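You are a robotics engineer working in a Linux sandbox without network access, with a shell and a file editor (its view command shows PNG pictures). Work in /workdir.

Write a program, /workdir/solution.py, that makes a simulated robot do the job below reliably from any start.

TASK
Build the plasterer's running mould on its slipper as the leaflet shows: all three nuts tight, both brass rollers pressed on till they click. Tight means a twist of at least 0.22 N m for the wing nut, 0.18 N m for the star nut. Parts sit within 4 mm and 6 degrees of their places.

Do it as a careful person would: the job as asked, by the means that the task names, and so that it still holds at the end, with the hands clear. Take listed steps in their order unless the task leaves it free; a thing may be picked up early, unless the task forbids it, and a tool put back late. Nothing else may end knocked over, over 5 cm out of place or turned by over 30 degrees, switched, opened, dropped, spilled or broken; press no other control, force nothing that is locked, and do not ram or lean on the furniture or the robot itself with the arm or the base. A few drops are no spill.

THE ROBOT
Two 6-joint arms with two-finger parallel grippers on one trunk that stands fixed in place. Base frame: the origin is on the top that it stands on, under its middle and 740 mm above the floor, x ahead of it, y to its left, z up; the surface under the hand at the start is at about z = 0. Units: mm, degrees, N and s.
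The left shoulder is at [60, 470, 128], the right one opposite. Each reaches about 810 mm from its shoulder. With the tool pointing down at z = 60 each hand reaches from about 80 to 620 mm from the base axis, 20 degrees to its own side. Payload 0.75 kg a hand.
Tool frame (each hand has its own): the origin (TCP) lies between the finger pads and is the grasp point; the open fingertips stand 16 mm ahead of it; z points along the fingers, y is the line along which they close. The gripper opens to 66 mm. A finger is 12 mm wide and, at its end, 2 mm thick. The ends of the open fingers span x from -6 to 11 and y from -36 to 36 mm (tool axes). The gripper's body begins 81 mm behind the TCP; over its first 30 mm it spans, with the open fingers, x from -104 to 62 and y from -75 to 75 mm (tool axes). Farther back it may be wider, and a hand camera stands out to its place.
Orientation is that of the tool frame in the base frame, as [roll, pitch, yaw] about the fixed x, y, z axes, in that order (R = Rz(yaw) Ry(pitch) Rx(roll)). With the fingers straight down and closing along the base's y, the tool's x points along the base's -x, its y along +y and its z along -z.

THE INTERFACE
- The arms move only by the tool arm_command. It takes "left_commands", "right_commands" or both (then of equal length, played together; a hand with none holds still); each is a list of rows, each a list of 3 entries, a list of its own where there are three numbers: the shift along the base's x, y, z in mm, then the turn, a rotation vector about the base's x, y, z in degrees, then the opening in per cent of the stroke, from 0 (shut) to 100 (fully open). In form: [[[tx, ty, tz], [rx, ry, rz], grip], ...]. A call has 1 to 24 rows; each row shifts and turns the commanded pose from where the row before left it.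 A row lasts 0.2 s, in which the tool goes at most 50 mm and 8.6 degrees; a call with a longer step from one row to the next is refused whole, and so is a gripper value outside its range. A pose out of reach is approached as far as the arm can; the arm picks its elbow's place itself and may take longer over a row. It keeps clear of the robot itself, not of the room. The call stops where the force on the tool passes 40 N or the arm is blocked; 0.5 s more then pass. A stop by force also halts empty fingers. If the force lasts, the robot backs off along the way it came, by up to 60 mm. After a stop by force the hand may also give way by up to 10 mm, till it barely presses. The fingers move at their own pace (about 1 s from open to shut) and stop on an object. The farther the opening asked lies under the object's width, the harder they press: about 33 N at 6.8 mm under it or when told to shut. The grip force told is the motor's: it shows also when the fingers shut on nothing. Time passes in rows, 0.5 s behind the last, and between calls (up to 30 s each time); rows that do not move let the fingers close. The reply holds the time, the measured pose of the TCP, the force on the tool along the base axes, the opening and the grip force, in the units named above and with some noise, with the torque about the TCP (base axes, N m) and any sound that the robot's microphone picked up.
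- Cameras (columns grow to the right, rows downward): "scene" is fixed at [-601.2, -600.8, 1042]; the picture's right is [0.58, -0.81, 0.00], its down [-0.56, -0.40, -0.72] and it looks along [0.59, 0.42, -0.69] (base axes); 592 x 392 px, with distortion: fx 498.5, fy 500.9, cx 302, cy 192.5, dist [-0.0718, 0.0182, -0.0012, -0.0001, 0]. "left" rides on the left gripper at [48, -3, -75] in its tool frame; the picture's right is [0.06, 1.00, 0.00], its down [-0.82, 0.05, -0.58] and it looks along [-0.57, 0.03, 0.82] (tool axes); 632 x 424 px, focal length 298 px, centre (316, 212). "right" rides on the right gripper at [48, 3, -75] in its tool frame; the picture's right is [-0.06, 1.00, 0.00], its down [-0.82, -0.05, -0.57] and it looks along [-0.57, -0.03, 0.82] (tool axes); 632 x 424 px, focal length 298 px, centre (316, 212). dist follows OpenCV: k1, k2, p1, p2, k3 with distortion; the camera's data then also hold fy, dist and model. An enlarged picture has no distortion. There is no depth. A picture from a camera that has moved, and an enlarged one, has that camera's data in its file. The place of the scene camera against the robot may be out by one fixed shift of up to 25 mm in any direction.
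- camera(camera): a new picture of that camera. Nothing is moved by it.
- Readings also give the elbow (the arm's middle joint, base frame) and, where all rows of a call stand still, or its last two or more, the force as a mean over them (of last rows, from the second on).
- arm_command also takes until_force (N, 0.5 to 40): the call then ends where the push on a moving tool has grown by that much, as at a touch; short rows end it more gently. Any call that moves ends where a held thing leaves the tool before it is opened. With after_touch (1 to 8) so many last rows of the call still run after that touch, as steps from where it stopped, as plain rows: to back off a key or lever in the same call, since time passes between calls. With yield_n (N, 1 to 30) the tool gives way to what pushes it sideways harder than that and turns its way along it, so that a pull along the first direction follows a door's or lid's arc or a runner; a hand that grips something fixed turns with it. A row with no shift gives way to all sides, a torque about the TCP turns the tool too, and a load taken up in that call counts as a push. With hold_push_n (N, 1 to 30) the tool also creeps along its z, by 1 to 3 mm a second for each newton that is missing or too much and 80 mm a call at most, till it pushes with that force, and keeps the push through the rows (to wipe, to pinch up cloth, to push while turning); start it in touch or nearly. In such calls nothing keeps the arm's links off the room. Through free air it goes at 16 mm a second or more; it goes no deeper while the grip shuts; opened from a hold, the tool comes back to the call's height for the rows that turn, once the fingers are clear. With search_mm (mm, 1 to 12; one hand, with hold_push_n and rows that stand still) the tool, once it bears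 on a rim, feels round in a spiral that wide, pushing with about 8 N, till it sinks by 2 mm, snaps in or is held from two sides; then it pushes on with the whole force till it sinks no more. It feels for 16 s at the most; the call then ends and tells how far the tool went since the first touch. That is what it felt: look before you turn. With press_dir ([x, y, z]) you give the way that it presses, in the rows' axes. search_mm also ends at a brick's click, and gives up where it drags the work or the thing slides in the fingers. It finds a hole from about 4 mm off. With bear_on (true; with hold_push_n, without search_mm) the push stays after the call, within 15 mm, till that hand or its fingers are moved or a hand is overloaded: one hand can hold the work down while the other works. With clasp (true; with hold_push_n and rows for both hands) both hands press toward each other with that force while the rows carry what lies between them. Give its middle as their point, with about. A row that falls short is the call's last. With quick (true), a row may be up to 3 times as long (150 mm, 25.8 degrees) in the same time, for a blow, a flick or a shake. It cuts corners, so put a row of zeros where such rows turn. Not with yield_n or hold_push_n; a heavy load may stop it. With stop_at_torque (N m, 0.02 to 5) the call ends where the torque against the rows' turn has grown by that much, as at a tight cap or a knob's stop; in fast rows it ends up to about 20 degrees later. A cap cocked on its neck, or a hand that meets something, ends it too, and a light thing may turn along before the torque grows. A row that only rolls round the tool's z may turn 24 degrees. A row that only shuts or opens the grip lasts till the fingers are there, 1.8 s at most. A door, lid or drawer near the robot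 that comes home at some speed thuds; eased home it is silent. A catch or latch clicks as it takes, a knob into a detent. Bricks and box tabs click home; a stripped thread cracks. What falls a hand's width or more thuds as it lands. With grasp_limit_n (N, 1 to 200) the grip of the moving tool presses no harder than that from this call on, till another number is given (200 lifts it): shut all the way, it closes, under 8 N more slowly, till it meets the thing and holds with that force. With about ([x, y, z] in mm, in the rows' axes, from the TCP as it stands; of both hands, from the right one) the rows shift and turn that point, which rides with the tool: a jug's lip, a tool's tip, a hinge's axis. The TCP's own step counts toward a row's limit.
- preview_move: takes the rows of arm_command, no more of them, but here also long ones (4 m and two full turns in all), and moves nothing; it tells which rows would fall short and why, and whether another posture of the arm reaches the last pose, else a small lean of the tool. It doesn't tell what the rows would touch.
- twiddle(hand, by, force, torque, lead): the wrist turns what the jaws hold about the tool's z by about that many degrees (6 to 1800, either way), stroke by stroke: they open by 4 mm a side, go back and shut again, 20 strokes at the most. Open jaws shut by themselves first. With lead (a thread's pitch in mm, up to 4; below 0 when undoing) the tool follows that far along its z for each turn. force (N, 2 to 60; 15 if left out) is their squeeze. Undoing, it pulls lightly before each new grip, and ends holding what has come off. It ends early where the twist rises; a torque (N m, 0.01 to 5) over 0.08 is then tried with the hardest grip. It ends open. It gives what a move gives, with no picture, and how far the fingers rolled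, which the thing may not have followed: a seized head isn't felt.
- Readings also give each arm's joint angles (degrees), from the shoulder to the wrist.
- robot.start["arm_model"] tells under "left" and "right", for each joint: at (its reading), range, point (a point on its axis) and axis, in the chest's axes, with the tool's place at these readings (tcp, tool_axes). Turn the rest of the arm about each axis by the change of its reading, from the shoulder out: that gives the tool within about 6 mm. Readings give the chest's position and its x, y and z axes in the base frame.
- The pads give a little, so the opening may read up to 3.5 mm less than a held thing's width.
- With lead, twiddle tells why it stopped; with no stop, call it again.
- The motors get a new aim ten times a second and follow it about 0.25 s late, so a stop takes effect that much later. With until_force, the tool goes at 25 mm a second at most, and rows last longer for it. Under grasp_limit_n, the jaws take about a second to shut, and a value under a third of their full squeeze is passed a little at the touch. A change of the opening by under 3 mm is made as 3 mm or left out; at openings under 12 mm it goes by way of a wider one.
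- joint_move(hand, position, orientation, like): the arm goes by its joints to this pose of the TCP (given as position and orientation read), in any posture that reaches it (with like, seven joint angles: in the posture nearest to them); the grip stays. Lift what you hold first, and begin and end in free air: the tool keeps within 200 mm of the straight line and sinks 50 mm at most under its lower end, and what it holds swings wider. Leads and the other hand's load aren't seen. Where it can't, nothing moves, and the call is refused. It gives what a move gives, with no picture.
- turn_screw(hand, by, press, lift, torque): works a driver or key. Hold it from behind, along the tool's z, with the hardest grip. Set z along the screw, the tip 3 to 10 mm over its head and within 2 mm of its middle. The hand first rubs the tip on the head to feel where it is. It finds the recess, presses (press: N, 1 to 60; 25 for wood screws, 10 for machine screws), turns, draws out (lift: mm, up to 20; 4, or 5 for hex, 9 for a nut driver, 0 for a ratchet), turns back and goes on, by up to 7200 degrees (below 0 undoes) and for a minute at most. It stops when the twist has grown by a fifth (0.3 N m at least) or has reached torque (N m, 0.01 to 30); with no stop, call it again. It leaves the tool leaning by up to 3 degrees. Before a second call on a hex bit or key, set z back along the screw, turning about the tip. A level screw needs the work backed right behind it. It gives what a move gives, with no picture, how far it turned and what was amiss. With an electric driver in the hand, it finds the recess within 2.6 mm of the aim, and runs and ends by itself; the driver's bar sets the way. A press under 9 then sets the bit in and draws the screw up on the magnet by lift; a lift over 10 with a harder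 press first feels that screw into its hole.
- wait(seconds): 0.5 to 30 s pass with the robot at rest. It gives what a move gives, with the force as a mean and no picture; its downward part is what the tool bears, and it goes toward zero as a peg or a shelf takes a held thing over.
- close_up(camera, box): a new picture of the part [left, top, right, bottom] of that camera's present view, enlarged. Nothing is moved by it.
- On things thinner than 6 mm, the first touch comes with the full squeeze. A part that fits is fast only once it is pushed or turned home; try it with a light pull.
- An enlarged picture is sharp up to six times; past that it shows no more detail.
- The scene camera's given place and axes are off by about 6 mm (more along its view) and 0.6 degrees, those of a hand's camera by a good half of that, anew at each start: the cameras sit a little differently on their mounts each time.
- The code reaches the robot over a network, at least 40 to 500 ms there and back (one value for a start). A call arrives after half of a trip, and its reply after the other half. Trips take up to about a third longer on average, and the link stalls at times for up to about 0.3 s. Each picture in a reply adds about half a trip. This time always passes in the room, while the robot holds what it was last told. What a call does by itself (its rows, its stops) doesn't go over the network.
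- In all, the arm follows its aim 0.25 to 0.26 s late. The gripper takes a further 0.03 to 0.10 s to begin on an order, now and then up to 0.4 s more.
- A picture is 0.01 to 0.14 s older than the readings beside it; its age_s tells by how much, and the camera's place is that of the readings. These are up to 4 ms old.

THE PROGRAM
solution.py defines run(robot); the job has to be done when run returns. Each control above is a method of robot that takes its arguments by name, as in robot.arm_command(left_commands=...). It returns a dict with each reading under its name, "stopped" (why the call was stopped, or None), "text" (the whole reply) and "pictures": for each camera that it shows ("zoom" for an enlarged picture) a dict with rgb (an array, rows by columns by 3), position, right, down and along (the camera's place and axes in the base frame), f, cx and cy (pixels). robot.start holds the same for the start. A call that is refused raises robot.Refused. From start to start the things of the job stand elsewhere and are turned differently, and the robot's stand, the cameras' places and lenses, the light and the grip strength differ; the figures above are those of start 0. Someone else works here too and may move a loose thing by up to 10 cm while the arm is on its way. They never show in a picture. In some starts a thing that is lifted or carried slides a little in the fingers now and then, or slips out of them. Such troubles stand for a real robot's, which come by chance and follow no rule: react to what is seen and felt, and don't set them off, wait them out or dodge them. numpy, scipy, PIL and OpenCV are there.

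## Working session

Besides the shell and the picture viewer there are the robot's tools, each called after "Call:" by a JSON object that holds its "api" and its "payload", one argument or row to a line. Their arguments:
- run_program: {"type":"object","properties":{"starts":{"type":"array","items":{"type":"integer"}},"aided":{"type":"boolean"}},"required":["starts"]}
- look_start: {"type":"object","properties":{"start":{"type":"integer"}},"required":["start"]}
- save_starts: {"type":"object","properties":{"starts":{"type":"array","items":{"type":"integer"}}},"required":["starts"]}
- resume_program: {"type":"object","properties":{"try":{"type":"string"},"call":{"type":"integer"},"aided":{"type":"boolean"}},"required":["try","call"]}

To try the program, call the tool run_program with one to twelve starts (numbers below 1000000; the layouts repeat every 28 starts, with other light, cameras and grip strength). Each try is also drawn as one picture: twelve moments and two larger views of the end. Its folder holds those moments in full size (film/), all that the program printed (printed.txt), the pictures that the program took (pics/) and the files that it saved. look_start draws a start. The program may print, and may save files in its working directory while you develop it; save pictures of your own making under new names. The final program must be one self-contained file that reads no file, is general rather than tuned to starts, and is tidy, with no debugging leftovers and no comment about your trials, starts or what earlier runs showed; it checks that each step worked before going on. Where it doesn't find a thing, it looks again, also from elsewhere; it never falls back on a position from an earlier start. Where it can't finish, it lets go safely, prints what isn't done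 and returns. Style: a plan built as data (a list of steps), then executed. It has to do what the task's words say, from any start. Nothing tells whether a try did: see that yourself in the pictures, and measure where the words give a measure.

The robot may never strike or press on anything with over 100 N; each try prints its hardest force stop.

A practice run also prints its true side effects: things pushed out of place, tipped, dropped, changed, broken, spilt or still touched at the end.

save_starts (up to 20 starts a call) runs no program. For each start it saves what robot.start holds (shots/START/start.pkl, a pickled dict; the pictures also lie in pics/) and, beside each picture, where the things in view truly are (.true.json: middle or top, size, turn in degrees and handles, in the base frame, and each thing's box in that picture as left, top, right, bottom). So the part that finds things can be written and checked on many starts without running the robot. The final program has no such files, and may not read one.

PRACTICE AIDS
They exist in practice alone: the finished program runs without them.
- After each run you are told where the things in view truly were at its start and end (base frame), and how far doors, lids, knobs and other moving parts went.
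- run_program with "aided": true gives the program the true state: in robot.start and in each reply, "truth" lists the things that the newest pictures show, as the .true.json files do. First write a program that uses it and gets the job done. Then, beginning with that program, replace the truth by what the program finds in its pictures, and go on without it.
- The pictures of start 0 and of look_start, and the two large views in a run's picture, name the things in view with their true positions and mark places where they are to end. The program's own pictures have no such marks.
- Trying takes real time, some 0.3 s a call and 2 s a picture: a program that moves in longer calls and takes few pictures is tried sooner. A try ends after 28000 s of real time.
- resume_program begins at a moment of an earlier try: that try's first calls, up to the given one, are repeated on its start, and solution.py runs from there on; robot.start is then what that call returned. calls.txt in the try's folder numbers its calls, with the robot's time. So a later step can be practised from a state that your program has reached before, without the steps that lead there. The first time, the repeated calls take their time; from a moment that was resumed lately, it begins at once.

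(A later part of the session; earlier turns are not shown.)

Call:
{"api": "run_program", "payload": {
  "starts": [68,90,112,119,113,114,115,116,117,120],
  "aided": true
}}

```text
start 68: the program ran to its end; ended at 933 s after 841 calls; force stops 6, the hardest at 60 N; side effects: none; picture: runs/036_start68/film.png
truly, at the start (base frame, mm): mould slipper middle [199.0, -59.0, 27.0], turned -81.0 degrees; mould stock middle [215.0, 195.0, 83.0], turned -90.0 degrees; zinc template middle [161.0, 314.0, 89.0], turned -90.0 degrees; mould brace middle [186.0, -294.0, 48.0], turned -76.0 degrees; thick washer middle [29.0, -281.0, 11.0], turned -97.0 degrees; mould brace middle [317.0, -322.0, 48.0], turned -104.0 degrees; thick washer middle [12.0, -340.0, 21.0], turned -90.0 degrees; wing nut middle [75.0, -263.0, 20.0], turned -61.0 degrees; guide roller middle [115.0, 124.0, 9.0], turned -76.0 degrees; wing nut middle [62.0, -334.0, 20.0], turned -96.0 degrees; guide roller middle [12.0, 208.0, 9.0], turned -69.0 degrees; star nut middle [51.0, 312.0, 15.0], turned -105.0 degrees; masking tape roll middle [510.0, 450.0, 18.0], turned -90.0 degrees; leaflet middle [445.0, -8.0, 133.0], turned -85.0 degrees
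truly, at the end (base frame, mm): mould slipper middle [209.0, -1.0, 27.0], turned -90.0 degrees; mould stock middle [208.0, -1.0, 83.0], turned -90.0 degrees; zinc template middle [95.0, 129.0, 14.0], turned -141.0 degrees; mould brace middle [251.0, -67.0, 70.0], turned -90.0 degrees; mould brace middle [250.0, 65.0, 70.0], turned 91.0 degrees; thick washer middle [324.0, -228.0, 3.0], turned 90.0 degrees; wing nut middle [75.0, -263.0, 20.0], turned -61.0 degrees; guide roller middle [115.0, 124.0, 9.0], turned -76.0 degrees; guide roller middle [12.0, 208.0, 9.0], turned -69.0 degrees; star nut middle [-9.0, 323.0, 13.0], turned -105.0 degrees; masking tape roll middle [510.0, 450.0, 18.0], turned -90.0 degrees; leaflet middle [445.0, -8.0, 133.0], turned -85.0 degrees
fit washer (left): the left hand can't get at the washer
fit washer (left): there is no room to put the washer down
fit washer (left): there is no room to put the washer down
fit washer (left): there is no room to put the washer down
fit washer (left): there is no room to put the washer down
fit washer (left): there is no room to put the washer down
fit washer (left): there is no room to put the washer down
fit washer (left): there is no room to put the washer down
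while stopping: there is no room to put the washer down
real 2568 sim 933

start 90: the program ran to its end; ended at 1231 s after 1150 calls; force stops 0; side effects: none; picture: runs/036_start90/film.png
truly, at the start (base frame, mm): mould slipper middle [197.0, 2.0, 27.0], turned -79.0 degrees; mould stock middle [215.0, 195.0, 83.0], turned -90.0 degrees; zinc template middle [161.0, 314.0, 89.0], turned -90.0 degrees; mould brace middle [150.0, -311.0, 48.0], turned -72.0 degrees; thick washer middle [12.0, -260.0, 21.0], turned -90.0 degrees; mould brace middle [314.0, -196.0, 48.0], turned -91.0 degrees; thick washer middle [12.0, -340.0, 21.0], turned -90.0 degrees; wing nut middle [82.0, -248.0, 20.0], turned -68.0 degrees; guide roller middle [22.0, 157.0, 9.0], turned -105.0 degrees; wing nut middle [58.0, -325.0, 20.0], turned -118.0 degrees; guide roller middle [76.0, 143.0, 9.0], turned -103.0 degrees; star nut middle [68.0, 345.0, 15.0], turned -108.0 degrees; masking tape roll middle [510.0, 450.0, 18.0], turned -90.0 degrees
truly, at the end (base frame, mm): mould slipper middle [210.0, -4.0, 27.0], turned -95.0 degrees; mould stock middle [210.0, -3.0, 83.0], turned -95.0 degrees; zinc template middle [36.0, 280.0, 3.0], turned 9.0 degrees; mould brace middle [245.0, -73.0, 70.0], turned -95.0 degrees; thick washer middle [242.0, -113.0, 37.0], turned -124.0 degrees; mould brace middle [257.0, 58.0, 70.0], turned 85.0 degrees; wing nut middle [211.0, -28.0, 29.0], turned 4.0 degrees; guide roller middle [70.0, 72.0, 9.0], turned -106.0 degrees; wing nut middle [281.0, -127.0, 7.0], turned 127.0 degrees; guide roller middle [96.0, 196.0, 9.0], turned 141.0 degrees; star nut middle [196.0, 100.0, 35.0], turned -4.0 degrees; leaflet middle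 [467.0, -26.0, 133.0], turned -95.0 degrees
real 3008 sim 1229

start 112: the program ran to its end; ended at 984 s after 802 calls; force stops 0; side effects: none; picture: runs/036_start112/film.png
truly, at the start (base frame, mm): mould slipper middle [146.0, 2.0, 27.0], turned -83.0 degrees; mould stock middle [215.0, 195.0, 83.0], turned -90.0 degrees; zinc template middle [161.0, 314.0, 89.0], turned -90.0 degrees; mould brace middle [152.0, -267.0, 48.0], turned -66.0 degrees; thick washer middle [15.0, -275.0, 16.0], turned -93.0 degrees; mould brace middle [380.0, -300.0, 48.0], turned -133.0 degrees; thick washer middle [12.0, -340.0, 21.0], turned -90.0 degrees; wing nut middle [68.0, -249.0, 20.0], turned -59.0 degrees; guide roller middle [69.0, 199.0, 9.0], turned -110.0 degrees; wing nut middle [77.0, -338.0, 20.0], turned -109.0 degrees; guide roller middle [32.0, 148.0, 9.0], turned -111.0 degrees; star nut middle [31.0, 327.0, 15.0], turned -90.0 degrees; masking tape roll middle [510.0, 450.0, 18.0], turned -90.0 degrees; leaflet middle [418.0, 27.0, 133.0], turned -98.0 degrees
truly, at the end (base frame, mm): mould slipper middle [198.0, -2.0, 27.0], turned -91.0 degrees; mould stock middle [198.0, -3.0, 83.0], turned -91.0 degrees; zinc template middle [189.0, 103.0, 20.0], turned 171.0 degrees; mould brace middle [239.0, -69.0, 70.0], turned -91.0 degrees; thick washer middle [238.0, -110.0, 37.0], turned 136.0 degrees; mould brace middle [241.0, 63.0, 70.0], turned 89.0 degrees; thick washer middle [243.0, 104.0, 37.0], turned 140.0 degrees; wing nut middle [195.0, -133.0, 34.0], turned -108.0 degrees; guide roller middle [91.0, 173.0, 9.0], turned -113.0 degrees; wing nut middle [195.0, -84.0, 29.0], turned 93.0 degrees; guide roller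 middle [194.0, -1.0, 156.0], turned -108.0 degrees; star nut middle [69.0, 62.0, 15.0], turned 129.0 degrees; leaflet middle [418.0, 27.0, 133.0], turned -98.0 degrees
real 2327 sim 983

start 119: the program ran to its end; ended at 964 s after 759 calls; force stops 0; side effects: none; picture: runs/036_start119/film.png
truly, at the start (base frame, mm): mould slipper middle [156.0, -38.0, 27.0], turned -85.0 degrees; mould stock middle [215.0, 195.0, 83.0], turned -90.0 degrees; zinc template middle [161.0, 314.0, 89.0], turned -90.0 degrees; mould brace middle [150.0, -349.0, 48.0], turned -53.0 degrees; thick washer middle [13.0, -279.0, 11.0], turned -90.0 degrees; mould brace middle [242.0, -349.0, 48.0], turned -101.0 degrees; thick washer middle [12.0, -340.0, 21.0], turned -90.0 degrees; wing nut middle [59.0, -261.0, 20.0], turned -63.0 degrees; guide roller middle [121.0, 199.0, 9.0], turned -72.0 degrees; wing nut middle [72.0, -341.0, 20.0], turned -101.0 degrees; guide roller middle [-13.0, 189.0, 9.0], turned -90.0 degrees; star nut middle [41.0, 281.0, 15.0], turned -71.0 degrees; masking tape roll middle [510.0, 450.0, 18.0], turned -90.0 degrees; leaflet middle [449.0, -72.0, 133.0], turned -105.0 degrees
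truly, at the end (base frame, mm): mould slipper middle [210.0, 0.0, 27.0], turned -90.0 degrees; mould stock middle [210.0, 0.0, 83.0], turned -90.0 degrees; zinc template middle [150.0, 184.0, 33.0], turned 10.0 degrees; mould brace middle [253.0, 65.0, 70.0], turned 90.0 degrees; mould brace middle [251.0, -67.0, 70.0], turned -90.0 degrees; thick washer middle [251.0, -107.0, 37.0], turned 147.0 degrees; wing nut middle [160.0, -150.0, 12.0], turned -27.0 degrees; guide roller middle [197.0, 153.0, 26.0], turned 33.0 degrees; wing nut middle [204.0, -65.0, 29.0], turned 47.0 degrees; guide roller middle [137.0, 18.0, 11.0], turned -88.0 degrees; star nut middle [29.0, 144.0, 15.0], turned -168.0 degrees; leaflet middle [449.0, -72.0, 133.0], turned -105.0 degrees
real 2342 sim 964

start 113: the program ran to its end; ended at 677 s after 464 calls; force stops 0; side effects: none; picture: runs/036_start113/film.png
truly, at the start (base frame, mm): mould slipper middle [178.0, -1.0, 27.0], turned -110.0 degrees; mould stock middle [215.0, 195.0, 83.0], turned -90.0 degrees; zinc template middle [161.0, 314.0, 89.0], turned -90.0 degrees; mould brace middle [200.0, -229.0, 48.0], turned -96.0 degrees; thick washer middle [12.0, -260.0, 21.0], turned -90.0 degrees; mould brace middle [267.0, -263.0, 48.0], turned -102.0 degrees; thick washer middle [32.0, -313.0, 11.0], turned -97.0 degrees; wing nut middle [63.0, -256.0, 20.0], turned -81.0 degrees; wing nut middle [80.0, -323.0, 20.0], turned -96.0 degrees; guide roller middle [-36.0, 197.0, 9.0], turned -73.0 degrees; star nut middle [67.0, 316.0, 15.0], turned -119.0 degrees; leaflet middle [458.0, -152.0, 133.0], turned -78.0 degrees
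truly, at the end (base frame, mm): mould slipper middle [210.0, -2.0, 27.0], turned -90.0 degrees; mould stock middle [123.0, 21.0, 25.0], turned 0.0 degrees; zinc template middle [50.0, 230.0, 11.0], turned -3.0 degrees; mould brace middle [229.0, 27.0, 70.0], turned -101.0 degrees; thick washer middle [12.0, -260.0, 21.0], turned -90.0 degrees; mould brace middle [287.0, -144.0, 48.0], turned -91.0 degrees; wing nut middle [121.0, -119.0, 12.0], turned -67.0 degrees; guide roller middle [215.0, 195.0, 11.0], turned -180.0 degrees; wing nut middle [134.0, -227.0, 12.0], turned -120.0 degrees; guide roller middle [-36.0, 197.0, 9.0], turned -73.0 degrees; star nut middle [103.0, 193.0, 17.0], turned -160.0 degrees; masking tape roll middle [510.0, 450.0, 18.0], turned -90.0 degrees; leaflet middle [458.0, -152.0, 133.0], turned -78.0 degrees
real 1530 sim 676

start 114: the program ran to its end; ended at 602 s after 426 calls; force stops 0; side effects: none; picture: runs/036_start114/film.png
truly, at the start (base frame, mm): mould slipper middle [212.0, -24.0, 27.0], turned -74.0 degrees; mould stock middle [215.0, 195.0, 83.0], turned -90.0 degrees; zinc template middle [161.0, 314.0, 89.0], turned -90.0 degrees; mould brace middle [177.0, -349.0, 48.0], turned -92.0 degrees; thick washer middle [23.0, -282.0, 11.0], turned -101.0 degrees; mould brace middle [256.0, -339.0, 48.0], turned -117.0 degrees; thick washer middle [16.0, -320.0, 11.0], turned -88.0 degrees; wing nut middle [81.0, -267.0, 20.0], turned -61.0 degrees; guide roller middle [136.0, 157.0, 9.0], turned -88.0 degrees; wing nut middle [67.0, -329.0, 20.0], turned -98.0 degrees; guide roller middle [-2.0, 285.0, 9.0], turned -76.0 degrees; star nut middle [-6.0, 228.0, 15.0], turned -63.0 degrees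; masking tape roll middle [510.0, 450.0, 18.0], turned -90.0 degrees
truly, at the end (base frame, mm): mould slipper middle [211.0, -7.0, 27.0], turned -89.0 degrees; mould stock middle [301.0, 127.0, 25.0], turned 0.0 degrees; zinc template middle [121.0, 84.0, 15.0], turned -128.0 degrees; mould brace middle [244.0, -83.0, 70.0], turned -170.0 degrees; thick washer middle [23.0, -282.0, 11.0], turned -101.0 degrees; mould brace middle [297.0, -230.0, 48.0], turned -105.0 degrees; thick washer middle [117.0, -230.0, 3.0], turned 81.0 degrees; wing nut middle [201.0, -136.0, 34.0], turned -30.0 degrees; guide roller middle [138.0, 151.0, 9.0], turned -89.0 degrees; guide roller middle [77.0, 99.0, 31.0], turned -61.0 degrees; star nut middle [-3.0, 62.0, 15.0], turned 160.0 degrees; leaflet middle [485.0, -46.0, 133.0], turned -86.0 degrees
real 1456 sim 601

start 115: the program ran to its end; ended at 653 s after 490 calls; force stops 0; side effects: none; picture: runs/036_start115/film.png
truly, at the start (base frame, mm): mould slipper middle [159.0, 7.0, 27.0], turned -101.0 degrees; mould stock middle [215.0, 195.0, 83.0], turned -90.0 degrees; zinc template middle [161.0, 314.0, 89.0], turned -90.0 degrees; mould brace middle [172.0, -272.0, 48.0], turned -102.0 degrees; thick washer middle [26.0, -300.0, 11.0], turned -86.0 degrees; mould brace middle [289.0, -260.0, 48.0], turned -92.0 degrees; thick washer middle [28.0, -340.0, 16.0], turned -88.0 degrees; wing nut middle [68.0, -263.0, 20.0], turned -79.0 degrees; guide roller middle [173.0, 240.0, 9.0], turned -51.0 degrees; wing nut middle [65.0, -340.0, 20.0], turned -94.0 degrees; star nut middle [37.0, 264.0, 15.0], turned -55.0 degrees; masking tape roll middle [510.0, 450.0, 18.0], turned -90.0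 degrees; leaflet middle [478.0, -107.0, 133.0], turned -98.0 degrees
truly, at the end (base frame, mm): mould slipper middle [210.0, -25.0, 27.0], turned -92.0 degrees; mould stock middle [241.0, 31.0, 50.0], turned 29.0 degrees; zinc template middle [120.0, 32.0, 26.0], turned -2.0 degrees; mould brace middle [174.0, -272.0, 48.0], turned -102.0 degrees; thick washer middle [111.0, -223.0, 7.0], turned 167.0 degrees; mould brace middle [273.0, -190.0, 48.0], turned -99.0 degrees; thick washer middle [28.0, -340.0, 16.0], turned -88.0 degrees; wing nut middle [137.0, -199.0, 12.0], turned -98.0 degrees; guide roller middle [227.0, -71.0, 31.0], turned 69.0 degrees; wing nut middle [42.0, -50.0, 12.0], turned -16.0 degrees; guide roller middle [165.0, 92.0, 32.0], turned -87.0 degrees; star nut middle [190.0, 2.0, 37.0], turned -23.0 degrees; leaflet middle [478.0, -107.0, 133.0], turned -98.0 degrees
real 1754 sim 652

start 116: the program ran to its end; ended at 673 s after 689 calls; force stops 0; side effects: none; picture: runs/036_start116/film.png
truly, at the start (base frame, mm): mould slipper middle [169.0, -57.0, 27.0], turned -104.0 degrees; mould stock middle [215.0, 195.0, 83.0], turned -90.0 degrees; zinc template middle [161.0, 314.0, 89.0], turned -90.0 degrees; mould brace middle [187.0, -315.0, 48.0], turned -87.0 degrees; thick washer middle [27.0, -289.0, 11.0], turned -93.0 degrees; mould brace middle [296.0, -346.0, 48.0], turned -89.0 degrees; thick washer middle [27.0, -341.0, 16.0], turned -82.0 degrees; wing nut middle [70.0, -267.0, 20.0], turned -77.0 degrees; guide roller middle [115.0, 202.0, 9.0], turned -93.0 degrees; wing nut middle [83.0, -328.0, 20.0], turned -101.0 degrees; guide roller middle [53.0, 220.0, 9.0], turned -83.0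 degrees; star nut middle [167.0, 393.0, 15.0], turned -101.0 degrees; masking tape roll middle [510.0, 450.0, 18.0], turned -90.0 degrees; leaflet middle [486.0, -107.0, 133.0], turned -93.0 degrees
truly, at the end (base frame, mm): mould slipper middle [211.0, -9.0, 27.0], turned -91.0 degrees; mould stock middle [305.0, -46.0, 24.0], turned 179.0 degrees; zinc template middle [209.0, 92.0, 33.0], turned 118.0 degrees; mould brace middle [260.0, -172.0, 31.0], turned 70.0 degrees; thick washer middle [96.0, -215.0, 7.0], turned -86.0 degrees; mould brace middle [178.0, -59.0, 33.0], turned -110.0 degrees; thick washer middle [27.0, -341.0, 16.0], turned -82.0 degrees; wing nut middle [226.0, -181.0, 7.0], turned 160.0 degrees; guide roller middle [126.0, 182.0, 9.0], turned -96.0 degrees; wing nut middle [117.0, 5.0, 7.0], turned -173.0 degrees; guide roller middle [215.0, -78.0, 59.0], turned -57.0 degrees; star nut middle [318.0, 142.0, 13.0], turned 95.0 degrees; leaflet middle [486.0, -107.0, 133.0], turned -93.0 degrees
real 1827 sim 672

start 117: the program ran to its end; ended at 744 s after 464 calls; force stops 1, the hardest at 40 N; side effects: none; picture: runs/036_start117/film.png
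truly, at the start (base frame, mm): mould slipper middle [216.0, -59.0, 27.0], turned -96.0 degrees; mould stock middle [215.0, 195.0, 83.0], turned -90.0 degrees; zinc template middle [161.0, 314.0, 89.0], turned -90.0 degrees; mould brace middle [133.0, -307.0, 48.0], turned -80.0 degrees; thick washer middle [12.0, -260.0, 21.0], turned -90.0 degrees; mould brace middle [201.0, -327.0, 48.0], turned -106.0 degrees; thick washer middle [15.0, -323.0, 16.0], turned -111.0 degrees; wing nut middle [80.0, -251.0, 20.0], turned -75.0 degrees; guide roller middle [101.0, 123.0, 9.0], turned -91.0 degrees; wing nut middle [61.0, -337.0, 20.0], turned -114.0 degrees; guide roller middle [99.0, 267.0, 9.0], turned -109.0 degrees; star nut middle [12.0, 298.0, 15.0], turned -115.0 degrees; masking tape roll middle [510.0, 450.0, 18.0], turned -90.0 degrees; leaflet middle [480.0, -161.0, 133.0], turned -95.0 degrees
truly, at the end (base frame, mm): mould slipper middle [205.0, -5.0, 27.0], turned -90.0 degrees; mould stock middle [198.0, 6.0, 40.0], turned 70.0 degrees; zinc template middle [118.0, 239.0, 25.0], turned -61.0 degrees; mould brace middle [212.0, -141.0, 30.0], turned 8.0 degrees; thick washer middle [89.0, -187.0, 3.0], turned -97.0 degrees; mould brace middle [240.0, -260.0, 48.0], turned -105.0 degrees; thick washer middle [15.0, -323.0, 16.0], turned -111.0 degrees; wing nut middle [128.0, -187.0, 12.0], turned -50.0 degrees; guide roller middle [86.0, 119.0, 9.0], turned -71.0 degrees; wing nut middle [112.0, -279.0, 8.0], turned -114.0 degrees; guide roller middle [92.0, 143.0, 11.0], turned -112.0 degrees; star nut middle [84.0, 82.0, 15.0], turned -131.0 degrees; masking tape roll middle [510.0, 450.0, 18.0], turned -90.0 degrees
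real 1651 sim 744

start 120: the program ran to its end; ended at 694 s after 390 calls; force stops 0; side effects: none; picture: runs/036_start120/film.png
truly, at the start (base frame, mm): mould slipper middle [198.0, -28.0, 27.0], turned -81.0 degrees; mould stock middle [215.0, 195.0, 83.0], turned -90.0 degrees; zinc template middle [161.0, 314.0, 89.0], turned -90.0 degrees; mould brace middle [144.0, -257.0, 48.0], turned -64.0 degrees; thick washer middle [12.0, -260.0, 21.0], turned -90.0 degrees; mould brace middle [309.0, -280.0, 48.0], turned -101.0 degrees; thick washer middle [29.0, -323.0, 11.0], turned -92.0 degrees; wing nut middle [59.0, -254.0, 20.0], turned -76.0 degrees; guide roller middle [-18.0, 130.0, 9.0], turned -59.0 degrees; wing nut middle [75.0, -326.0, 20.0], turned -115.0 degrees; guide roller middle [142.0, 264.0, 9.0], turned -90.0 degrees; star nut middle [-37.0, 208.0, 15.0], turned -92.0 degrees; masking tape roll middle [510.0, 450.0, 18.0], turned -90.0 degrees
truly, at the end (base frame, mm): mould slipper middle [207.0, -2.0, 27.0], turned -90.0 degrees; mould stock middle [191.0, 131.0, 31.0], turned -95.0 degrees; zinc template middle [88.0, 88.0, 11.0], turned -45.0 degrees; mould brace middle [280.0, -27.0, 25.0], turned -95.0 degrees; thick washer middle [211.0, -116.0, 25.0], turned -89.0 degrees; mould brace middle [313.0, -196.0, 48.0], turned -97.0 degrees; thick washer middle [29.0, -323.0, 11.0], turned -92.0 degrees; wing nut middle [117.0, -139.0, 12.0], turned -68.0 degrees; guide roller middle [153.0, -57.0, 31.0], turned -50.0 degrees; wing nut middle [128.0, -280.0, 7.0], turned -153.0 degrees; guide roller middle [173.0, 144.0, 29.0], turned -22.0 degrees; star nut middle [162.0, 31.0, 37.0], turned 112.0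 degrees; leaflet middle [451.0, 29.0, 133.0], turned -74.0 degrees
real 1560 sim 693
```

```bash
cd /workdir; cat lg.sh ev.sh; grep -v '  fit \| spot \|preview \|lower\|aligned' runs/036_start68/log.txt | cut -c1-260 | sed -n '20,140p'
```

```text
#!/bin/bash
# lg.sh run [all]: the log without the good fits
python3 - "$@" <<'P'
import sys,re
import numpy as np
for l in open('/workdir/runs/%s/log.txt'%sys.argv[1]):
    m=re.match(r'\[(\d+).*fit \d+ (\w+) (.*) q ([\d.]+) n (\d+) step \[(.*?)\] sd \[(.*?)\]',l)
    if m and len(sys.argv)<3:
        st=np.array(m[6].split(),float);sd=np.array(m[7].split(),float)
        if float(m[4])>=.7 and (np.abs(st)<2.5*sd+.15).all(): continue
    print(re.sub(r' +',' ',l.rstrip())[:200])
P
#!/bin/bash
# ev.sh run from to: compact log between call numbers
python3 - "$@" <<'P'
import sys,re
a,b=int(sys.argv[2]),int(sys.argv[3])
for l in open('/workdir/runs/%s/log.txt'%sys.argv[1]):
    m=re.match(r'\[(\d+)',l)
    if m and a<=int(m[1])<=b and 'CHECKP' not in l and 'stopped: None' not in l:
        l=re.sub(r' +',' ',l.rstrip()).replace('[ ','[').replace(' ]',']')
        l=re.sub(r'-?\d+\.\d+',lambda m:m[0] if l[max(m.start()-2,0):m.start()]=='q ' else ('%.1f'%float(m[0])).replace('-0.0','0').replace('.0',''),l)
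        l=re.sub(r' fit \d+','',l);l=re.sub(r'^\[(\d+) \d+s\]',r'\1',l)
        print(l[:170])
P
[69 219s] in hand brace True 15.0 [ 1.18 -0.02  0.48 -0.24 -1.63  0.04]
[82 237s] STEP hand_over brace left True
[82 237s] move stock cost 2.493372495756277 [  18.41    0.    116.04   -0.   -173.     -0.  ] 32
[92 254s]    off [-0.39  0.36 -0.38 -0.22  0.11  0.05] False
[95 256s] in hand stock True 17.8 [ 0.62 -0.03  1.5  -0.27 -0.18 -0.04]
[109 276s] seated stock [-0.05  0.    0.2  -0.06 -0.24  0.49]
[109 276s] STEP fit stock left True
[109 276s] move brace cost 2.4652616747151423 [   0.     24.85   64.81 -123.66  123.66    7.56] 29.8
[119 292s]    off [ 0.05 -0.18  0.34  0.06  0.01  0.5 ] False
[122 295s] in hand brace True 15.0 [ 0.54 -0.01 -0.24 -0.1  -0.87 -0.04]
[142 316s] seated brace [ 0.24 -0.02  1.66  0.03  0.16  0.03]
[142 316s] STEP fit brace right True
[142 316s] move brace cost 2.6345714453281817 [   0.     23.52   64.95 -119.84  119.84   14.71] 29.8
[152 332s]    off [-0.37 -0.48 -0.12  0.24 -0.05  0.06] False
[155 335s] in hand brace True 15.0 [-0.07 -0.14  0.44 -0.56  1.99 -0.35]
[176 356s] seated brace [ 0.06 -2.1   1.45 -0.26 -0.07  0.51]
[176 356s] STEP fit brace left True
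[218 359s] move washer cost 4.630738679130529 [ -7.59   1.34  14.95 171.69 -15.02  42.81] 30.714956456568146
[229 384s]    off [ 0.3  -0.18  1.62  0.2  -0.17 -0.2 ] False
[234 388s] in hand washer True 20.2 [-1.95 -0.11 -2.73 -0.57  0.05  1.34]
[249 404s] seated washer [-0.03  0.27  0.62 -0.06  0.02  0.07]
[249 404s] STEP fit washer right True
[396 498s] shift right wing nut [ 290. -260.    0.] cost 3.705925655726185 [  -4.12   -7.13   16.13 -137.97  -79.66  -39.56] 34.52068591755945
[408 511s]    off [-0.75 -0.07 -0.39  0.06  0.11  0.05] False
[413 514s] in hand wing nut True 14.7 [ 2.44  0.54  1.05  3.23 -1.2  -6.63]
[551 625s] TROUBLE the left hand can't get at the washer
[679 718s] shift right washer [ 230. -230.    0.] cost 17.212025813553858 [   7.07    6.93   10.31   65.82 -113.59    7.54] 29.50601456482054
[689 734s]    off [ 0.12  0.51  0.38 -0.07 -0.15  0.12] False
[694 737s] in hand washer True 20.3 [  0.62  -3.24   1.16 -12.73   0.36   1.22]
[694 737s] TROUBLE there is no room to put the washer down
[697 741s] TROUBLE there is no room to put the washer down
[699 744s] TROUBLE there is no room to put the washer down
[701 746s] TROUBLE there is no room to put the washer down
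[703 749s] TROUBLE there is no room to put the washer down
[705 752s] TROUBLE there is no room to put the washer down
[705 752s] TROUBLE there is no room to put the washer down
[706 758s] STEP fit washer left False
[707 761s] DROPPED washer [ 287.27 -184.48  144.98   19.19  -18.62  -54.98]
[707 761s] TROUBLE the washer slipped out of the fingers
[717 774s] LANDED washer [([324.0, -228.0, 3.0], 90.0, 0)]
[717 774s] shift right wing nut [248.3   -3.27 146.57] cost 2.3496943710005334 [   1.33   -3.64   17.59 -101.34 -144.73   -3.54] 28.728662448186334
[727 801s]    off [-0.58  0.38 -0.57 -0.   -0.14  0.02] False
[731 804s] in hand wing nut True 14.7 [ 0.63 -0.02  0.48 -0.48 -0.07  0.24]
[732 809s] DROPPED wing nut [257.96   4.49 169.77  -0.42   0.93  90.59]
[732 809s] TROUBLE the wing nut slipped out of the fingers
[742 825s] LANDED wing nut [([310.0, -18.0, 12.0], -177.0, 0)]
[742 825s] move template cost 3.079128222823848 [ -36.9   -10.75  146.43   -0.   -166.     -0.  ] 16.5
[753 841s]    off [ 0.05 -0.32  1.12  0.    0.04  0.09] False
[757 843s] in hand template True 1.8 [ 0.13  0.01 -0.47 -0.12  0.18  0.15]
[758 852s] arm_command {} stopped: None heard: thud
[758 852s] DROPPED template [209.2   10.06 178.67 -11.02  -3.94   0.13]
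[758 852s] TROUBLE the template slipped out of the fingers
[766 866s] LANDED template [([97.0, 140.0, 17.0], 173.0, 98)]
[802 875s] move star nut cost 4.114700793433121 [   7.04   -1.24   30.81  -13.6  -155.47   -2.89] 45.99334135000306
[808 884s] TROUBLE the star nut isn't where it was
[811 889s] move roller cost 2.976459447206321 [  -5.83   -1.03   19.41 -176.21  -15.42  -24.76] 37.266935847535066
[820 900s] arm_command {} stopped: stopped in row 1 (left hand): the force on the tool passed its limit at 44 N (the readings are from after the stop); the commanded pose is now the measured one 
[825 905s] arm_command {} stopped: stopped in row 3 (left hand): the force on the tool passed its limit at 47 N (the readings are from after the stop); the commanded pose is now the measured one 
[827 906s] arm_command {} stopped: stopped in row 3 (left hand): the force on the tool passed its limit at 60 N (the readings are from after the stop); the commanded pose is now the measured one 
[828 908s] arm_command {} stopped: stopped in row 3 (left hand): the force on the tool passed its limit at 53 N (the readings are from after the stop); the commanded pose is now the measured one 
[829 909s] arm_command {} stopped: stopped in row 3 (left hand): the force on the tool passed its limit at 47 N (the readings are from after the stop); the commanded pose is now the measured one 
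[830 910s] arm_command {} stopped: stopped in row 3 (left hand): the force on the tool passed its limit at 52 N (the readings are from after the stop); the commanded pose is now the measured one 
[830 910s]    off [-8.97  7.1  26.41 -2.75 -0.29  1.26] False
[830 910s] TROUBLE the fingers don't get round the roller
[832 913s] move roller cost 4.5663350539986505 [ -2.85   0.5   21.46  12.91 147.52  -3.7 ] 37.21607687987692
[839 928s] TROUBLE the roller isn't where it was
[841 933s] {'in_arm_command': 963, 'in_camera': 91, 'in_close_up': 191, 'in_preview_move': 531} cpu 494
```

```bash
cd /workdir && for s in 68 90 112 119; do echo == $s; grep -v '  fit \| spot \|preview \|lower\|aligned\|FOUND' runs/036_start$s/log.txt | grep -i -B0 -A0 'washer\|TROUBLE\|drag\|stopped' | cut -c1-200 | head -24; done; cat t40.py
```

```text
== 68
[218 359s] move washer cost 4.630738679130529 [ -7.59   1.34  14.95 171.69 -15.02  42.81] 30.714956456568146
--
[234 388s] in hand washer True 20.2 [-1.95 -0.11 -2.73 -0.57  0.05  1.34]
[249 404s] seated washer [-0.03  0.27  0.62 -0.06  0.02  0.07]
[249 404s] STEP fit washer right True
--
[551 625s] TROUBLE the left hand can't get at the washer
[679 718s] shift right washer [ 230. -230.    0.] cost 17.212025813553858 [   7.07    6.93   10.31   65.82 -113.59    7.54] 29.50601456482054
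--
[694 737s] in hand washer True 20.3 [  0.62  -3.24   1.16 -12.73   0.36   1.22]
[694 737s] TROUBLE there is no room to put the washer down
[697 741s] TROUBLE there is no room to put the washer down
[699 744s] TROUBLE there is no room to put the washer down
[701 746s] TROUBLE there is no room to put the washer down
[703 749s] TROUBLE there is no room to put the washer down
[705 752s] TROUBLE there is no room to put the washer down
[705 752s] TROUBLE there is no room to put the washer down
[706 758s] STEP fit washer left False
[707 761s] DROPPED washer [ 287.27 -184.48  144.98   19.19  -18.62  -54.98]
[707 761s] TROUBLE the washer slipped out of the fingers
[717 774s] LANDED washer [([324.0, -228.0, 3.0], 90.0, 0)]
--
[732 809s] TROUBLE the wing nut slipped out of the fingers
--
== 90
[346 396s] move washer cost 3.7848630109002652 [   8.11   -1.43   14.53  -12.91 -147.52   -3.7 ] 35.67471012314108
--
[362 427s] in hand washer True 21.5 [ 0.15  0.12  0.4   0.39  0.61 -0.84]
[384 453s] seated washer [ 0.2   1.14  0.66 -0.17  0.02  0.08]
[384 453s] STEP fit washer right True
--
[859 798s] shift right washer [ 230. -230.    0.] cost 10.824145488725922 [   5.55    6.9    12.07   83.79 -113.18    3.02] 31.70846166937337
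--
[874 815s] in hand washer True 21.9 [ 0.31 -1.75  0.7  -4.62 -0.39  1.13]
[886 828s] shift right washer [249.25  -4.47 146.49] cost 2.6311780349088965 [   2.97    2.49   15.99   60.27 -165.6     2.1 ] 35.7010797834582
--
[900 868s] in hand washer True 20.5 [ 1.57  0.13 -0.41  0.16  0.56 -1.93]
[914 886s] move washer cost 2.841086957558337 [  3.1    0.55  17.1  -15.69 179.32   0.  ] 35.52946309653168
--
[929 914s] in hand washer True 20.5 [ 0.69 -0.02  1.95  0.48 -0.43 -1.12]
[951 941s] seated washer [-0.18 -0.36  0.3   0.37  0.03 -0.15]
[951 941s] STEP fit washer left True
--
[967 971s] TROUBLE the wing nut slipped out of the fingers
--
[993 1024s] arm_command {} stopped: None heard: thud
--
[993 1024s] TROUBLE the wing nut slipped out of the fingers
--
== 112
[205 414s] move washer cost 4.065356779019851 [   4.59    5.48   16.51   66.62 -142.87   14.16] 35.65653534730087
--
[222 448s] in hand washer True 20.5 [ 1.47  0.2  -0.15  0.95 -0.22 -2.07]
[241 473s] seated washer [-0.21 -0.07  0.15  0.02 -0.11 -0.15]
[241 473s] STEP fit washer right True
[410 538s] shift right washer [247.33  -5.08 146.48] cost 8.209919083801518 [   7.32    6.14   12.83   47.02 -129.18   19.  ] 26.55663200178703
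--
[425 563s] in hand washer True 20.5 [ 1.4   0.14  1.43  0.6   0.41 -0.97]
[437 583s] move washer cost 2.8212124553892672 [  1.57   2.73  17.1  -90.   155.88   0.  ] 35.61557291666638
--
[454 616s] in hand washer True 22.0 [ 1.62 -0.26  1.2  -0.59 -0.86  3.29]
[473 641s] seated washer [ 0.26 -0.02  1.39  0.15  0.24 -0.21]
[473 641s] STEP fit washer left True
--
[546 694s] TROUBLE the wing nut slipped out of the fingers
--
[625 768s] TROUBLE the wing nut slipped out of the fingers
--
[651 814s] arm_command {} stopped: None heard: thud
--
[651 814s] TROUBLE the template slipped out of the fingers
--
[739 876s] TROUBLE the star nut slipped out of the fingers
--
== 119
[303 488s] move washer cost 5.280893126240459 [   7.32    6.14   12.83   47.02 -129.18   19.  ] 30.55663200178691
--
[320 519s] in hand washer True 20.5 [-0.11  0.2   0.14  0.7   0.26 -0.62]
[336 537s] seated washer [-0.24  0.24  0.48  0.21 -0.05 -0.04]
[336 537s] STEP fit washer right True
[387 583s] drag [   4.17 -283.52   10.5 ] [   9.12 -288.47   10.5 ] [  30.77 -300.97   10.5 ] 11.836891929066974 3.51227125413453
[457 628s] shift right washer [246.    -5.47 146.5 ] cost 3.76367420061095 [   7.04    1.24   16.51   13.6  -155.47    2.89] 35.65653534730082
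--
[473 650s] in hand washer True 20.2 [-0.51  0.23 -0.37  0.09  0.27 -0.13]
[485 668s] move washer cost 2.845673440709043 [   3.87    0.     17.19   -0.   -176.     -0.  ] 35.680325980847705
--
[499 695s] in hand washer True 21.2 [-0.27 -0.02  1.24  0.85  0.47 -0.55]
[518 714s] seated washer [-0.65 -0.24 -0.22  0.24 -0.16 -0.15]
[518 714s] STEP fit washer left True
--
[591 754s] TROUBLE the wing nut slipped out of the fingers
--
[651 808s] arm_command {} stopped: None heard: thud
--
[651 808s] TROUBLE the wing nut slipped out of the fingers
--
[676 849s] arm_command {} stopped: None heard: thud
--
[676 849s] TROUBLE the template slipped out of the fingers
exec(open('off.py').read())
import re
def decode(v):
    T=nudge(v);R=T[:3,:3];x=R[:,0]
    # axes = Rz(h) Ry(lean+180) Rx(roll)
    h,p,r=Rotation.from_matrix(R@turn(Y*180)).as_euler('ZYX',degrees=True)
    return h%360,p,-r,at(T,PADS)
for run in sorted(glob.glob('runs/03[345]*')):
    L=open(run+'/log.txt').read().split('\n');out=[]
    for i,l in enumerate(L):
        m=re.match(r'\[(\d+).*(move|shift \w+) washer.*?cost ([\d.]+) \[(.*?)\] ([\d.]+)',l)
        if m:
            h,p,r,P=decode(np.array(m[4].split(),float))
            rest=[re.sub(r' +',' ',x.split('] ',1)[1]) for x in L[i+1:i+60] if re.search('   off|in hand|TROUBLE',x)][:2]
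            nb=sum('out of reach' in x for x in L[i+1:i+25])
            if float(m[3])>5.5 or abs(r)>1: print(run[5:],m[1],m[2],'c %.1f h %.0f lean %.0f roll %.0f z %.1f op %.0f'%(float(m[3]),h,p,r,P[2],float(m[5])),'blk',nb,*[x[:62] for x in rest])
```

```bash
cd /workdir && for s in 113 114 115 116 117 120; do echo == $s; grep  'SHY\|J1\|LANDED\|skip\|no drop\|Traceback\|force on the tool' runs/036_start$s/log.txt | cut -c1-260 ; done;  for s in 90 112 119; do echo == $s; grep  'LANDED\|skip\|no drop\|Traceback\|move star' runs/036_start$s/log.txt | cut -c1-200 ; done
```

```text
== 113
[51 139s] J1 [-90. -20. 100.   0.  90.   0.] [True, True, False, False] left hand would fall short: row 3, 4, 5, 6 (row 3: the arm would meet the robot's body; short by 20.0 mm and 2.0 degrees; no clear posture reaches the last pose from here; it does with the
[55 139s] J1 [-90.  20.  90.   0.  60.   0.] [True, False, False, False] left hand would fall short: row 3, 4, 5, 6 (row 3: the arm would meet the robot's body; short by 40.0 mm and 3.0 degrees; no clear posture reaches the last pose from here)
[59 139s] J1 [-90. -60. 130.   0.  40.   0.] [True, True, False, False] left hand would fall short: row 3, 4, 5, 6 (row 3: the arm would meet the robot's body; short by 16.0 mm and 7.0 degrees; no clear posture reaches the last pose from here; it does with the
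[63 139s] J1 [-90.  45.  40.   0.  60.   0.] [True, False, False, False] left hand would fall short: row 3, 4, 5, 6 (row 3: the arm would meet the robot's body; short by 51.0 mm and 4.0 degrees; no clear posture reaches the last pose from here)
[67 139s] J1 [-90.  30.  90. -40.  70.  90.] [False, False, False, False] left hand would fall short: row 3, 4, 5, 6 (row 3: the arm would meet the robot's body; short by 51.0 mm and 13.0 degrees; no clear posture reaches the last pose from here)
[71 139s] J1 [-90. -40.  90.   0. 110.   0.] [True, True, False, True] left hand would fall short: row 3, 4, 5 (row 3: the arm would meet the robot's body; short by 29.0 mm and 3.0 degrees; no clear posture reaches the last pose from here; it does with the too
[92 181s] LANDED stock [([123.0, 21.0, 25.0], 0.0, 101)]
[114 221s] LANDED brace [([287.0, -144.0, 48.0], -91.0, 0)]
[138 270s] LANDED brace [([227.0, 66.0, 70.0], -91.0, 0)]
[198 334s] LANDED washer [([214.0, -182.0, 3.0], -172.0, 180)]
[243 389s] LANDED wing nut [([134.0, -227.0, 12.0], -120.0, 0)]
[279 450s] LANDED wing nut [([121.0, -119.0, 12.0], -67.0, 0)]
[304 495s] LANDED template [([50.0, 230.0, 11.0], 86.0, 90)]
[376 554s] LANDED star nut [([103.0, 193.0, 17.0], -160.0, 90)]
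== 114
[52 159s] J1 [-90. -20. 100.   0.  90.   0.] [True, False, False, False] left hand would fall short: row 3, 4, 5, 6 (row 3: the arm would meet the robot's body; short by 12.0 mm and 2.0 degrees; no clear posture reaches the last pose from here; it does with th
[56 159s] J1 [-90.  20.  90.   0.  60.   0.] [True, False, False, False] left hand would fall short: row 3, 4, 5, 6 (row 3: the arm would meet the robot's body; short by 24.0 mm and 1.0 degrees; no clear posture reaches the last pose from here)
[60 159s] J1 [-90. -60. 130.   0.  40.   0.] [True, True, False, False] left hand would fall short: row 3, 4, 5, 6 (row 3: the arm would meet the robot's body; short by 9.0 mm and 4.0 degrees; no clear posture reaches the last pose from here; it does with the 
[64 159s] J1 [-90.  45.  40.   0.  60.   0.] [True, False, False, False] left hand would fall short: row 3, 4, 5, 6 (row 3: the arm would meet the robot's body; short by 30.0 mm and 3.0 degrees; no clear posture reaches the last pose from here)
[68 159s] J1 [-90.  30.  90. -40.  70.  90.] [False, False, False, False] left hand would fall short: row 3, 4, 5, 6 (row 3: the arm would meet the robot's body; short by 31.0 mm and 7.0 degrees; no clear posture reaches the last pose from here)
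[72 159s] J1 [-90. -40.  90.   0. 110.   0.] [True, True, False, True] left hand would fall short: row 3, 4, 5 (row 3: the arm would meet the robot's body; short by 18.0 mm and 2.0 degrees; no clear posture reaches the last pose from here; it does with the too
[93 197s] LANDED stock [([220.0, 40.0, 101.0], -90.0, 0)]
[116 235s] LANDED brace [([297.0, -230.0, 48.0], -105.0, 0)]
[139 276s] LANDED brace [([224.0, -73.0, 70.0], 153.0, 0)]
[227 334s] LANDED washer [([117.0, -230.0, 3.0], 81.0, 180)]
[253 377s] LANDED wing nut [([201.0, -136.0, 34.0], -30.0, 0)]
[301 436s] LANDED wing nut [([115.0, -70.0, 7.0], -153.0, 114)]
[325 478s] LANDED template [([121.0, 84.0, 15.0], -127.0, 98)]
[351 510s] LANDED star nut [([-4.0, 62.0, 16.0], 169.0, 93)]
[377 549s] LANDED roller [([138.0, 151.0, 9.0], -89.0, 0)]
[426 601s] LANDED roller [([77.0, 99.0, 31.0], -61.0, 15)]
== 115
[60 213s] J1 [-90. -20. 100.   0.  90.   0.] [True, False, False, False] left hand would fall short: row 3, 4, 5, 6 (row 3: the arm would meet the robot's body; short by 14.0 mm and 2.0 degrees; no clear posture reaches the last pose from here; it does with th
[64 213s] J1 [-90.  20.  90.   0.  60.   0.] [True, False, False, False] left hand would fall short: row 3, 4, 5, 6 (row 3: the arm would meet the robot's body; short by 29.0 mm and 2.0 degrees; no clear posture reaches the last pose from here)
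[68 213s] J1 [-90. -60. 130.   0.  40.   0.] [True, False, False, False] left hand would fall short: row 3, 4, 5, 6 (row 3: the arm would meet the robot's body; short by 12.0 mm and 6.0 degrees; no clear posture reaches the last pose from here; it does with th
[72 213s] J1 [-90.  45.  40.   0.  60.   0.] [True, False, False, False] left hand would fall short: row 3, 4, 5, 6 (row 3: the arm would meet the robot's body; short by 37.0 mm and 4.0 degrees; no clear posture reaches the last pose from here)
[76 213s] J1 [-90.  30.  90. -40.  70.  90.] [False, False, False, False] left hand would fall short: row 3, 4, 5, 6 (row 3: the arm would meet the robot's body; short by 37.0 mm and 9.0 degrees; no clear posture reaches the last pose from here)
[80 213s] J1 [-90. -40.  90.   0. 110.   0.] [True, True, False, False] left hand would fall short: row 3, 4, 5, 6 (row 3: the arm would meet the robot's body; short by 21.0 mm and 3.0 degrees; no clear posture reaches the last pose from here; it does with the
[101 246s] LANDED stock [([228.0, 129.0, 101.0], -90.0, 0)]
[124 282s] LANDED brace [([271.0, -189.0, 48.0], -98.0, 0)]
[148 316s] LANDED brace [([174.0, -272.0, 48.0], -102.0, 0)]
[229 370s] LANDED washer [([111.0, -223.0, 7.0], 167.0, 159)]
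[280 407s] LANDED wing nut [([137.0, -199.0, 12.0], -98.0, 0)]
[354 464s] LANDED wing nut [([130.0, -12.0, 14.0], 178.0, 42)]
[378 503s] LANDED template [([120.0, 45.0, 27.0], -1.0, 80)]
[403 534s] LANDED star nut [([185.0, 19.0, 37.0], -22.0, 0)]
[464 604s] no drop roller
[490 652s] LANDED roller [([227.0, -71.0, 31.0], 69.0, 0)]
== 116
[105 252s] J1 [-90. -20. 100.   0.  90.   0.] [True, False, False, False] left hand would fall short: row 3, 4, 5, 6 (row 3: the arm would meet the robot's body; short by 15.0 mm and 2.0 degrees; no clear posture reaches the last pose from here; it does with t
[109 252s] J1 [-90.  20.  90.   0.  60.   0.] [True, False, False, False] left hand would fall short: row 3, 4, 5, 6 (row 3: the arm would meet the robot's body; short by 29.0 mm and 2.0 degrees; no clear posture reaches the last pose from here)
[113 252s] J1 [-90. -60. 130.   0.  40.   0.] [True, True, False, False] left hand would fall short: row 3, 4, 5, 6 (row 3: the arm would meet the robot's body; short by 12.0 mm and 5.0 degrees; no clear posture reaches the last pose from here; it does with th
[117 252s] J1 [-90.  45.  40.   0.  60.   0.] [True, False, False, False] left hand would fall short: row 3, 4, 5, 6 (row 3: the arm would meet the robot's body; short by 38.0 mm and 3.0 degrees; no clear posture reaches the last pose from here)
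[121 252s] J1 [-90.  30.  90. -40.  70.  90.] [False, False, False, False] left hand would fall short: row 3, 4, 5, 6 (row 3: the arm would meet the robot's body; short by 39.0 mm and 10.0 degrees; no clear posture reaches the last pose from here)
[125 252s] J1 [-90. -40.  90.   0. 110.   0.] [True, True, False, True] left hand would fall short: row 3, 4, 5 (row 3: the arm would meet the robot's body; short by 22.0 mm and 2.0 degrees; no clear posture reaches the last pose from here; it does with the to
[146 282s] LANDED stock [([229.0, 19.0, 101.0], -91.0, 0)]
[169 316s] LANDED brace [([168.0, -63.0, 33.0], -115.0, 94)]
[191 351s] LANDED brace [([170.0, -45.0, 33.0], -116.0, 94)]
[254 391s] LANDED washer [([96.0, -215.0, 7.0], -86.0, 23)]
[303 430s] LANDED wing nut [([225.0, -135.0, 34.0], -117.0, 0)]
[343 482s] LANDED wing nut [([117.0, 5.0, 7.0], -173.0, 90)]
[367 520s] LANDED template [([209.0, 92.0, 33.0], 170.0, 90)]
[638 597s] LANDED star nut [([318.0, 142.0, 13.0], 95.0, 68)]
[664 632s] LANDED roller [([126.0, 182.0, 9.0], -96.0, 0)]
[689 672s] LANDED roller [([215.0, -78.0, 59.0], -57.0, 4)]
== 117
[64 208s] J1 [-90. -20. 100.   0.  90.   0.] [True, False, False, False] left hand would fall short: row 3, 4, 5, 6 (row 3: the arm would meet the robot's body; short by 15.0 mm and 2.0 degrees; no clear posture reaches the last pose from here; it does with th
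[68 208s] J1 [-90.  20.  90.   0.  60.   0.] [True, False, False, False] left hand would fall short: row 3, 4, 5, 6 (row 3: the arm would meet the robot's body; short by 26.0 mm and 2.0 degrees; no clear posture reaches the last pose from here)
[72 208s] J1 [-90. -60. 130.   0.  40.   0.] [True, False, False, False] left hand would fall short: row 3, 4, 5, 6 (row 3: the arm would meet the robot's body; short by 11.0 mm and 5.0 degrees; no clear posture reaches the last pose from here; it does with th
[76 208s] J1 [-90.  45.  40.   0.  60.   0.] [True, False, False, False] left hand would fall short: row 3, 4, 5, 6 (row 3: the arm would meet the robot's body; short by 34.0 mm and 3.0 degrees; no clear posture reaches the last pose from here)
[80 208s] J1 [-90.  30.  90. -40.  70.  90.] [False, False, False, False] left hand would fall short: row 3, 4, 5, 6 (row 3: the arm would meet the robot's body; short by 38.0 mm and 10.0 degrees; no clear posture reaches the last pose from here)
[84 208s] J1 [-90. -40.  90.   0. 110.   0.] [True, True, False, False] left hand would fall short: row 3, 4, 5, 6 (row 3: the arm would meet the robot's body; short by 21.0 mm and 2.0 degrees; no clear posture reaches the last pose from here; it does with the
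[106 257s] LANDED stock [([198.0, 6.0, 40.0], 70.0, 98)]
[128 300s] LANDED brace [([240.0, -260.0, 48.0], -105.0, 0)]
[151 342s] LANDED brace [([212.0, -141.0, 30.0], 8.0, 107)]
[239 421s] LANDED washer [([89.0, -187.0, 3.0], -97.0, 0)]
[265 468s] LANDED wing nut [([128.0, -187.0, 12.0], -50.0, 0)]
[342 550s] LANDED wing nut [([128.0, -187.0, 12.0], -50.0, 0)]
[367 599s] LANDED template [([115.0, 242.0, 26.0], 0.0, 100)]
[420 660s] LANDED star nut [([84.0, 82.0, 15.0], -131.0, 180)]
[447 707s] LANDED roller [([86.0, 119.0, 9.0], -71.0, 0)]
[462 740s] arm_command {} stopped: stopped in row 2 (right hand): the force on the tool passed its limit at 40 N (the readings are from after the stop); the commanded pose is now the measured one 
== 120
[47 170s] SHY 9 False
[47 170s] SHY 11 False
[47 170s] SHY 13 False
[68 221s] LANDED stock [([212.0, 36.0, 101.0], -90.0, 0)]
[90 263s] LANDED brace [([313.0, -196.0, 48.0], -97.0, 0)]
[114 309s] LANDED brace [([225.0, -25.0, 70.0], -84.0, 0)]
[205 389s] LANDED washer [([211.0, -116.0, 25.0], -89.0, 0)]
[261 451s] LANDED wing nut [([128.0, -280.0, 7.0], -153.0, 90)]
[292 514s] LANDED wing nut [([117.0, -139.0, 12.0], -68.0, 0)]
[315 559s] LANDED template [([88.0, 88.0, 11.0], -45.0, 90)]
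[339 600s] LANDED star nut [([162.0, 31.0, 37.0], 112.0, 180)]
[364 642s] LANDED roller [([173.0, 144.0, 30.0], -22.0, 24)]
[390 693s] LANDED roller [([153.0, -57.0, 31.0], -50.0, 0)]
== 90
[977 986s] LANDED wing nut [([281.0, -127.0, 7.0], 127.0, 114)]
[1003 1038s] LANDED wing nut [([211.0, -28.0, 29.0], 4.0, 90)]
[1027 1083s] LANDED template [([36.0, 280.0, 3.0], 9.0, 81)]
[1069 1099s] move star nut cost 9.42557849178628 [  -6.08   -4.13   30.63 -160.1   -70.7   -40.83] 39.147593437504455
[1097 1146s] LANDED star nut [([192.0, 102.0, 35.0], -4.0, 67)]
[1123 1185s] LANDED roller [([96.0, 196.0, 9.0], 141.0, 180)]
[1150 1229s] LANDED roller [([70.0, 72.0, 9.0], -106.0, 0)]
== 112
[556 710s] LANDED wing nut [([195.0, -133.0, 34.0], -108.0, 0)]
[635 783s] LANDED wing nut [([195.0, -84.0, 29.0], 93.0, 114)]
[659 829s] LANDED template [([189.0, 103.0, 20.0], 171.0, 89)]
[723 848s] move star nut cost 5.353824921894629 [   5.89   -7.02   28.52  -60.1  -128.89  -21.88] 40.720325408897175
[749 891s] LANDED star nut [([69.0, 62.0, 15.0], 129.0, 90)]
[775 931s] LANDED roller [([91.0, 173.0, 9.0], -113.0, 0)]
[802 983s] LANDED roller [([194.0, -1.0, 156.0], -108.0, 0)]
== 119
[601 768s] LANDED wing nut [([160.0, -150.0, 12.0], -27.0, 0)]
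[661 823s] LANDED wing nut [([204.0, -65.0, 29.0], 47.0, 90)]
[684 864s] LANDED template [([150.0, 184.0, 33.0], 3.0, 90)]
[684 864s] move star nut cost 3.242700868432067 [  -6.68   -3.86   30.29 -162.29  -43.49  -40.46] 47.228201707479606
[710 895s] LANDED star nut [([29.0, 144.0, 15.0], -168.0, 180)]
[735 926s] LANDED roller [([197.0, 153.0, 26.0], 33.0, 126)]
[759 964s] LANDED roller [([137.0, 18.0, 11.0], -88.0, 88)]
```

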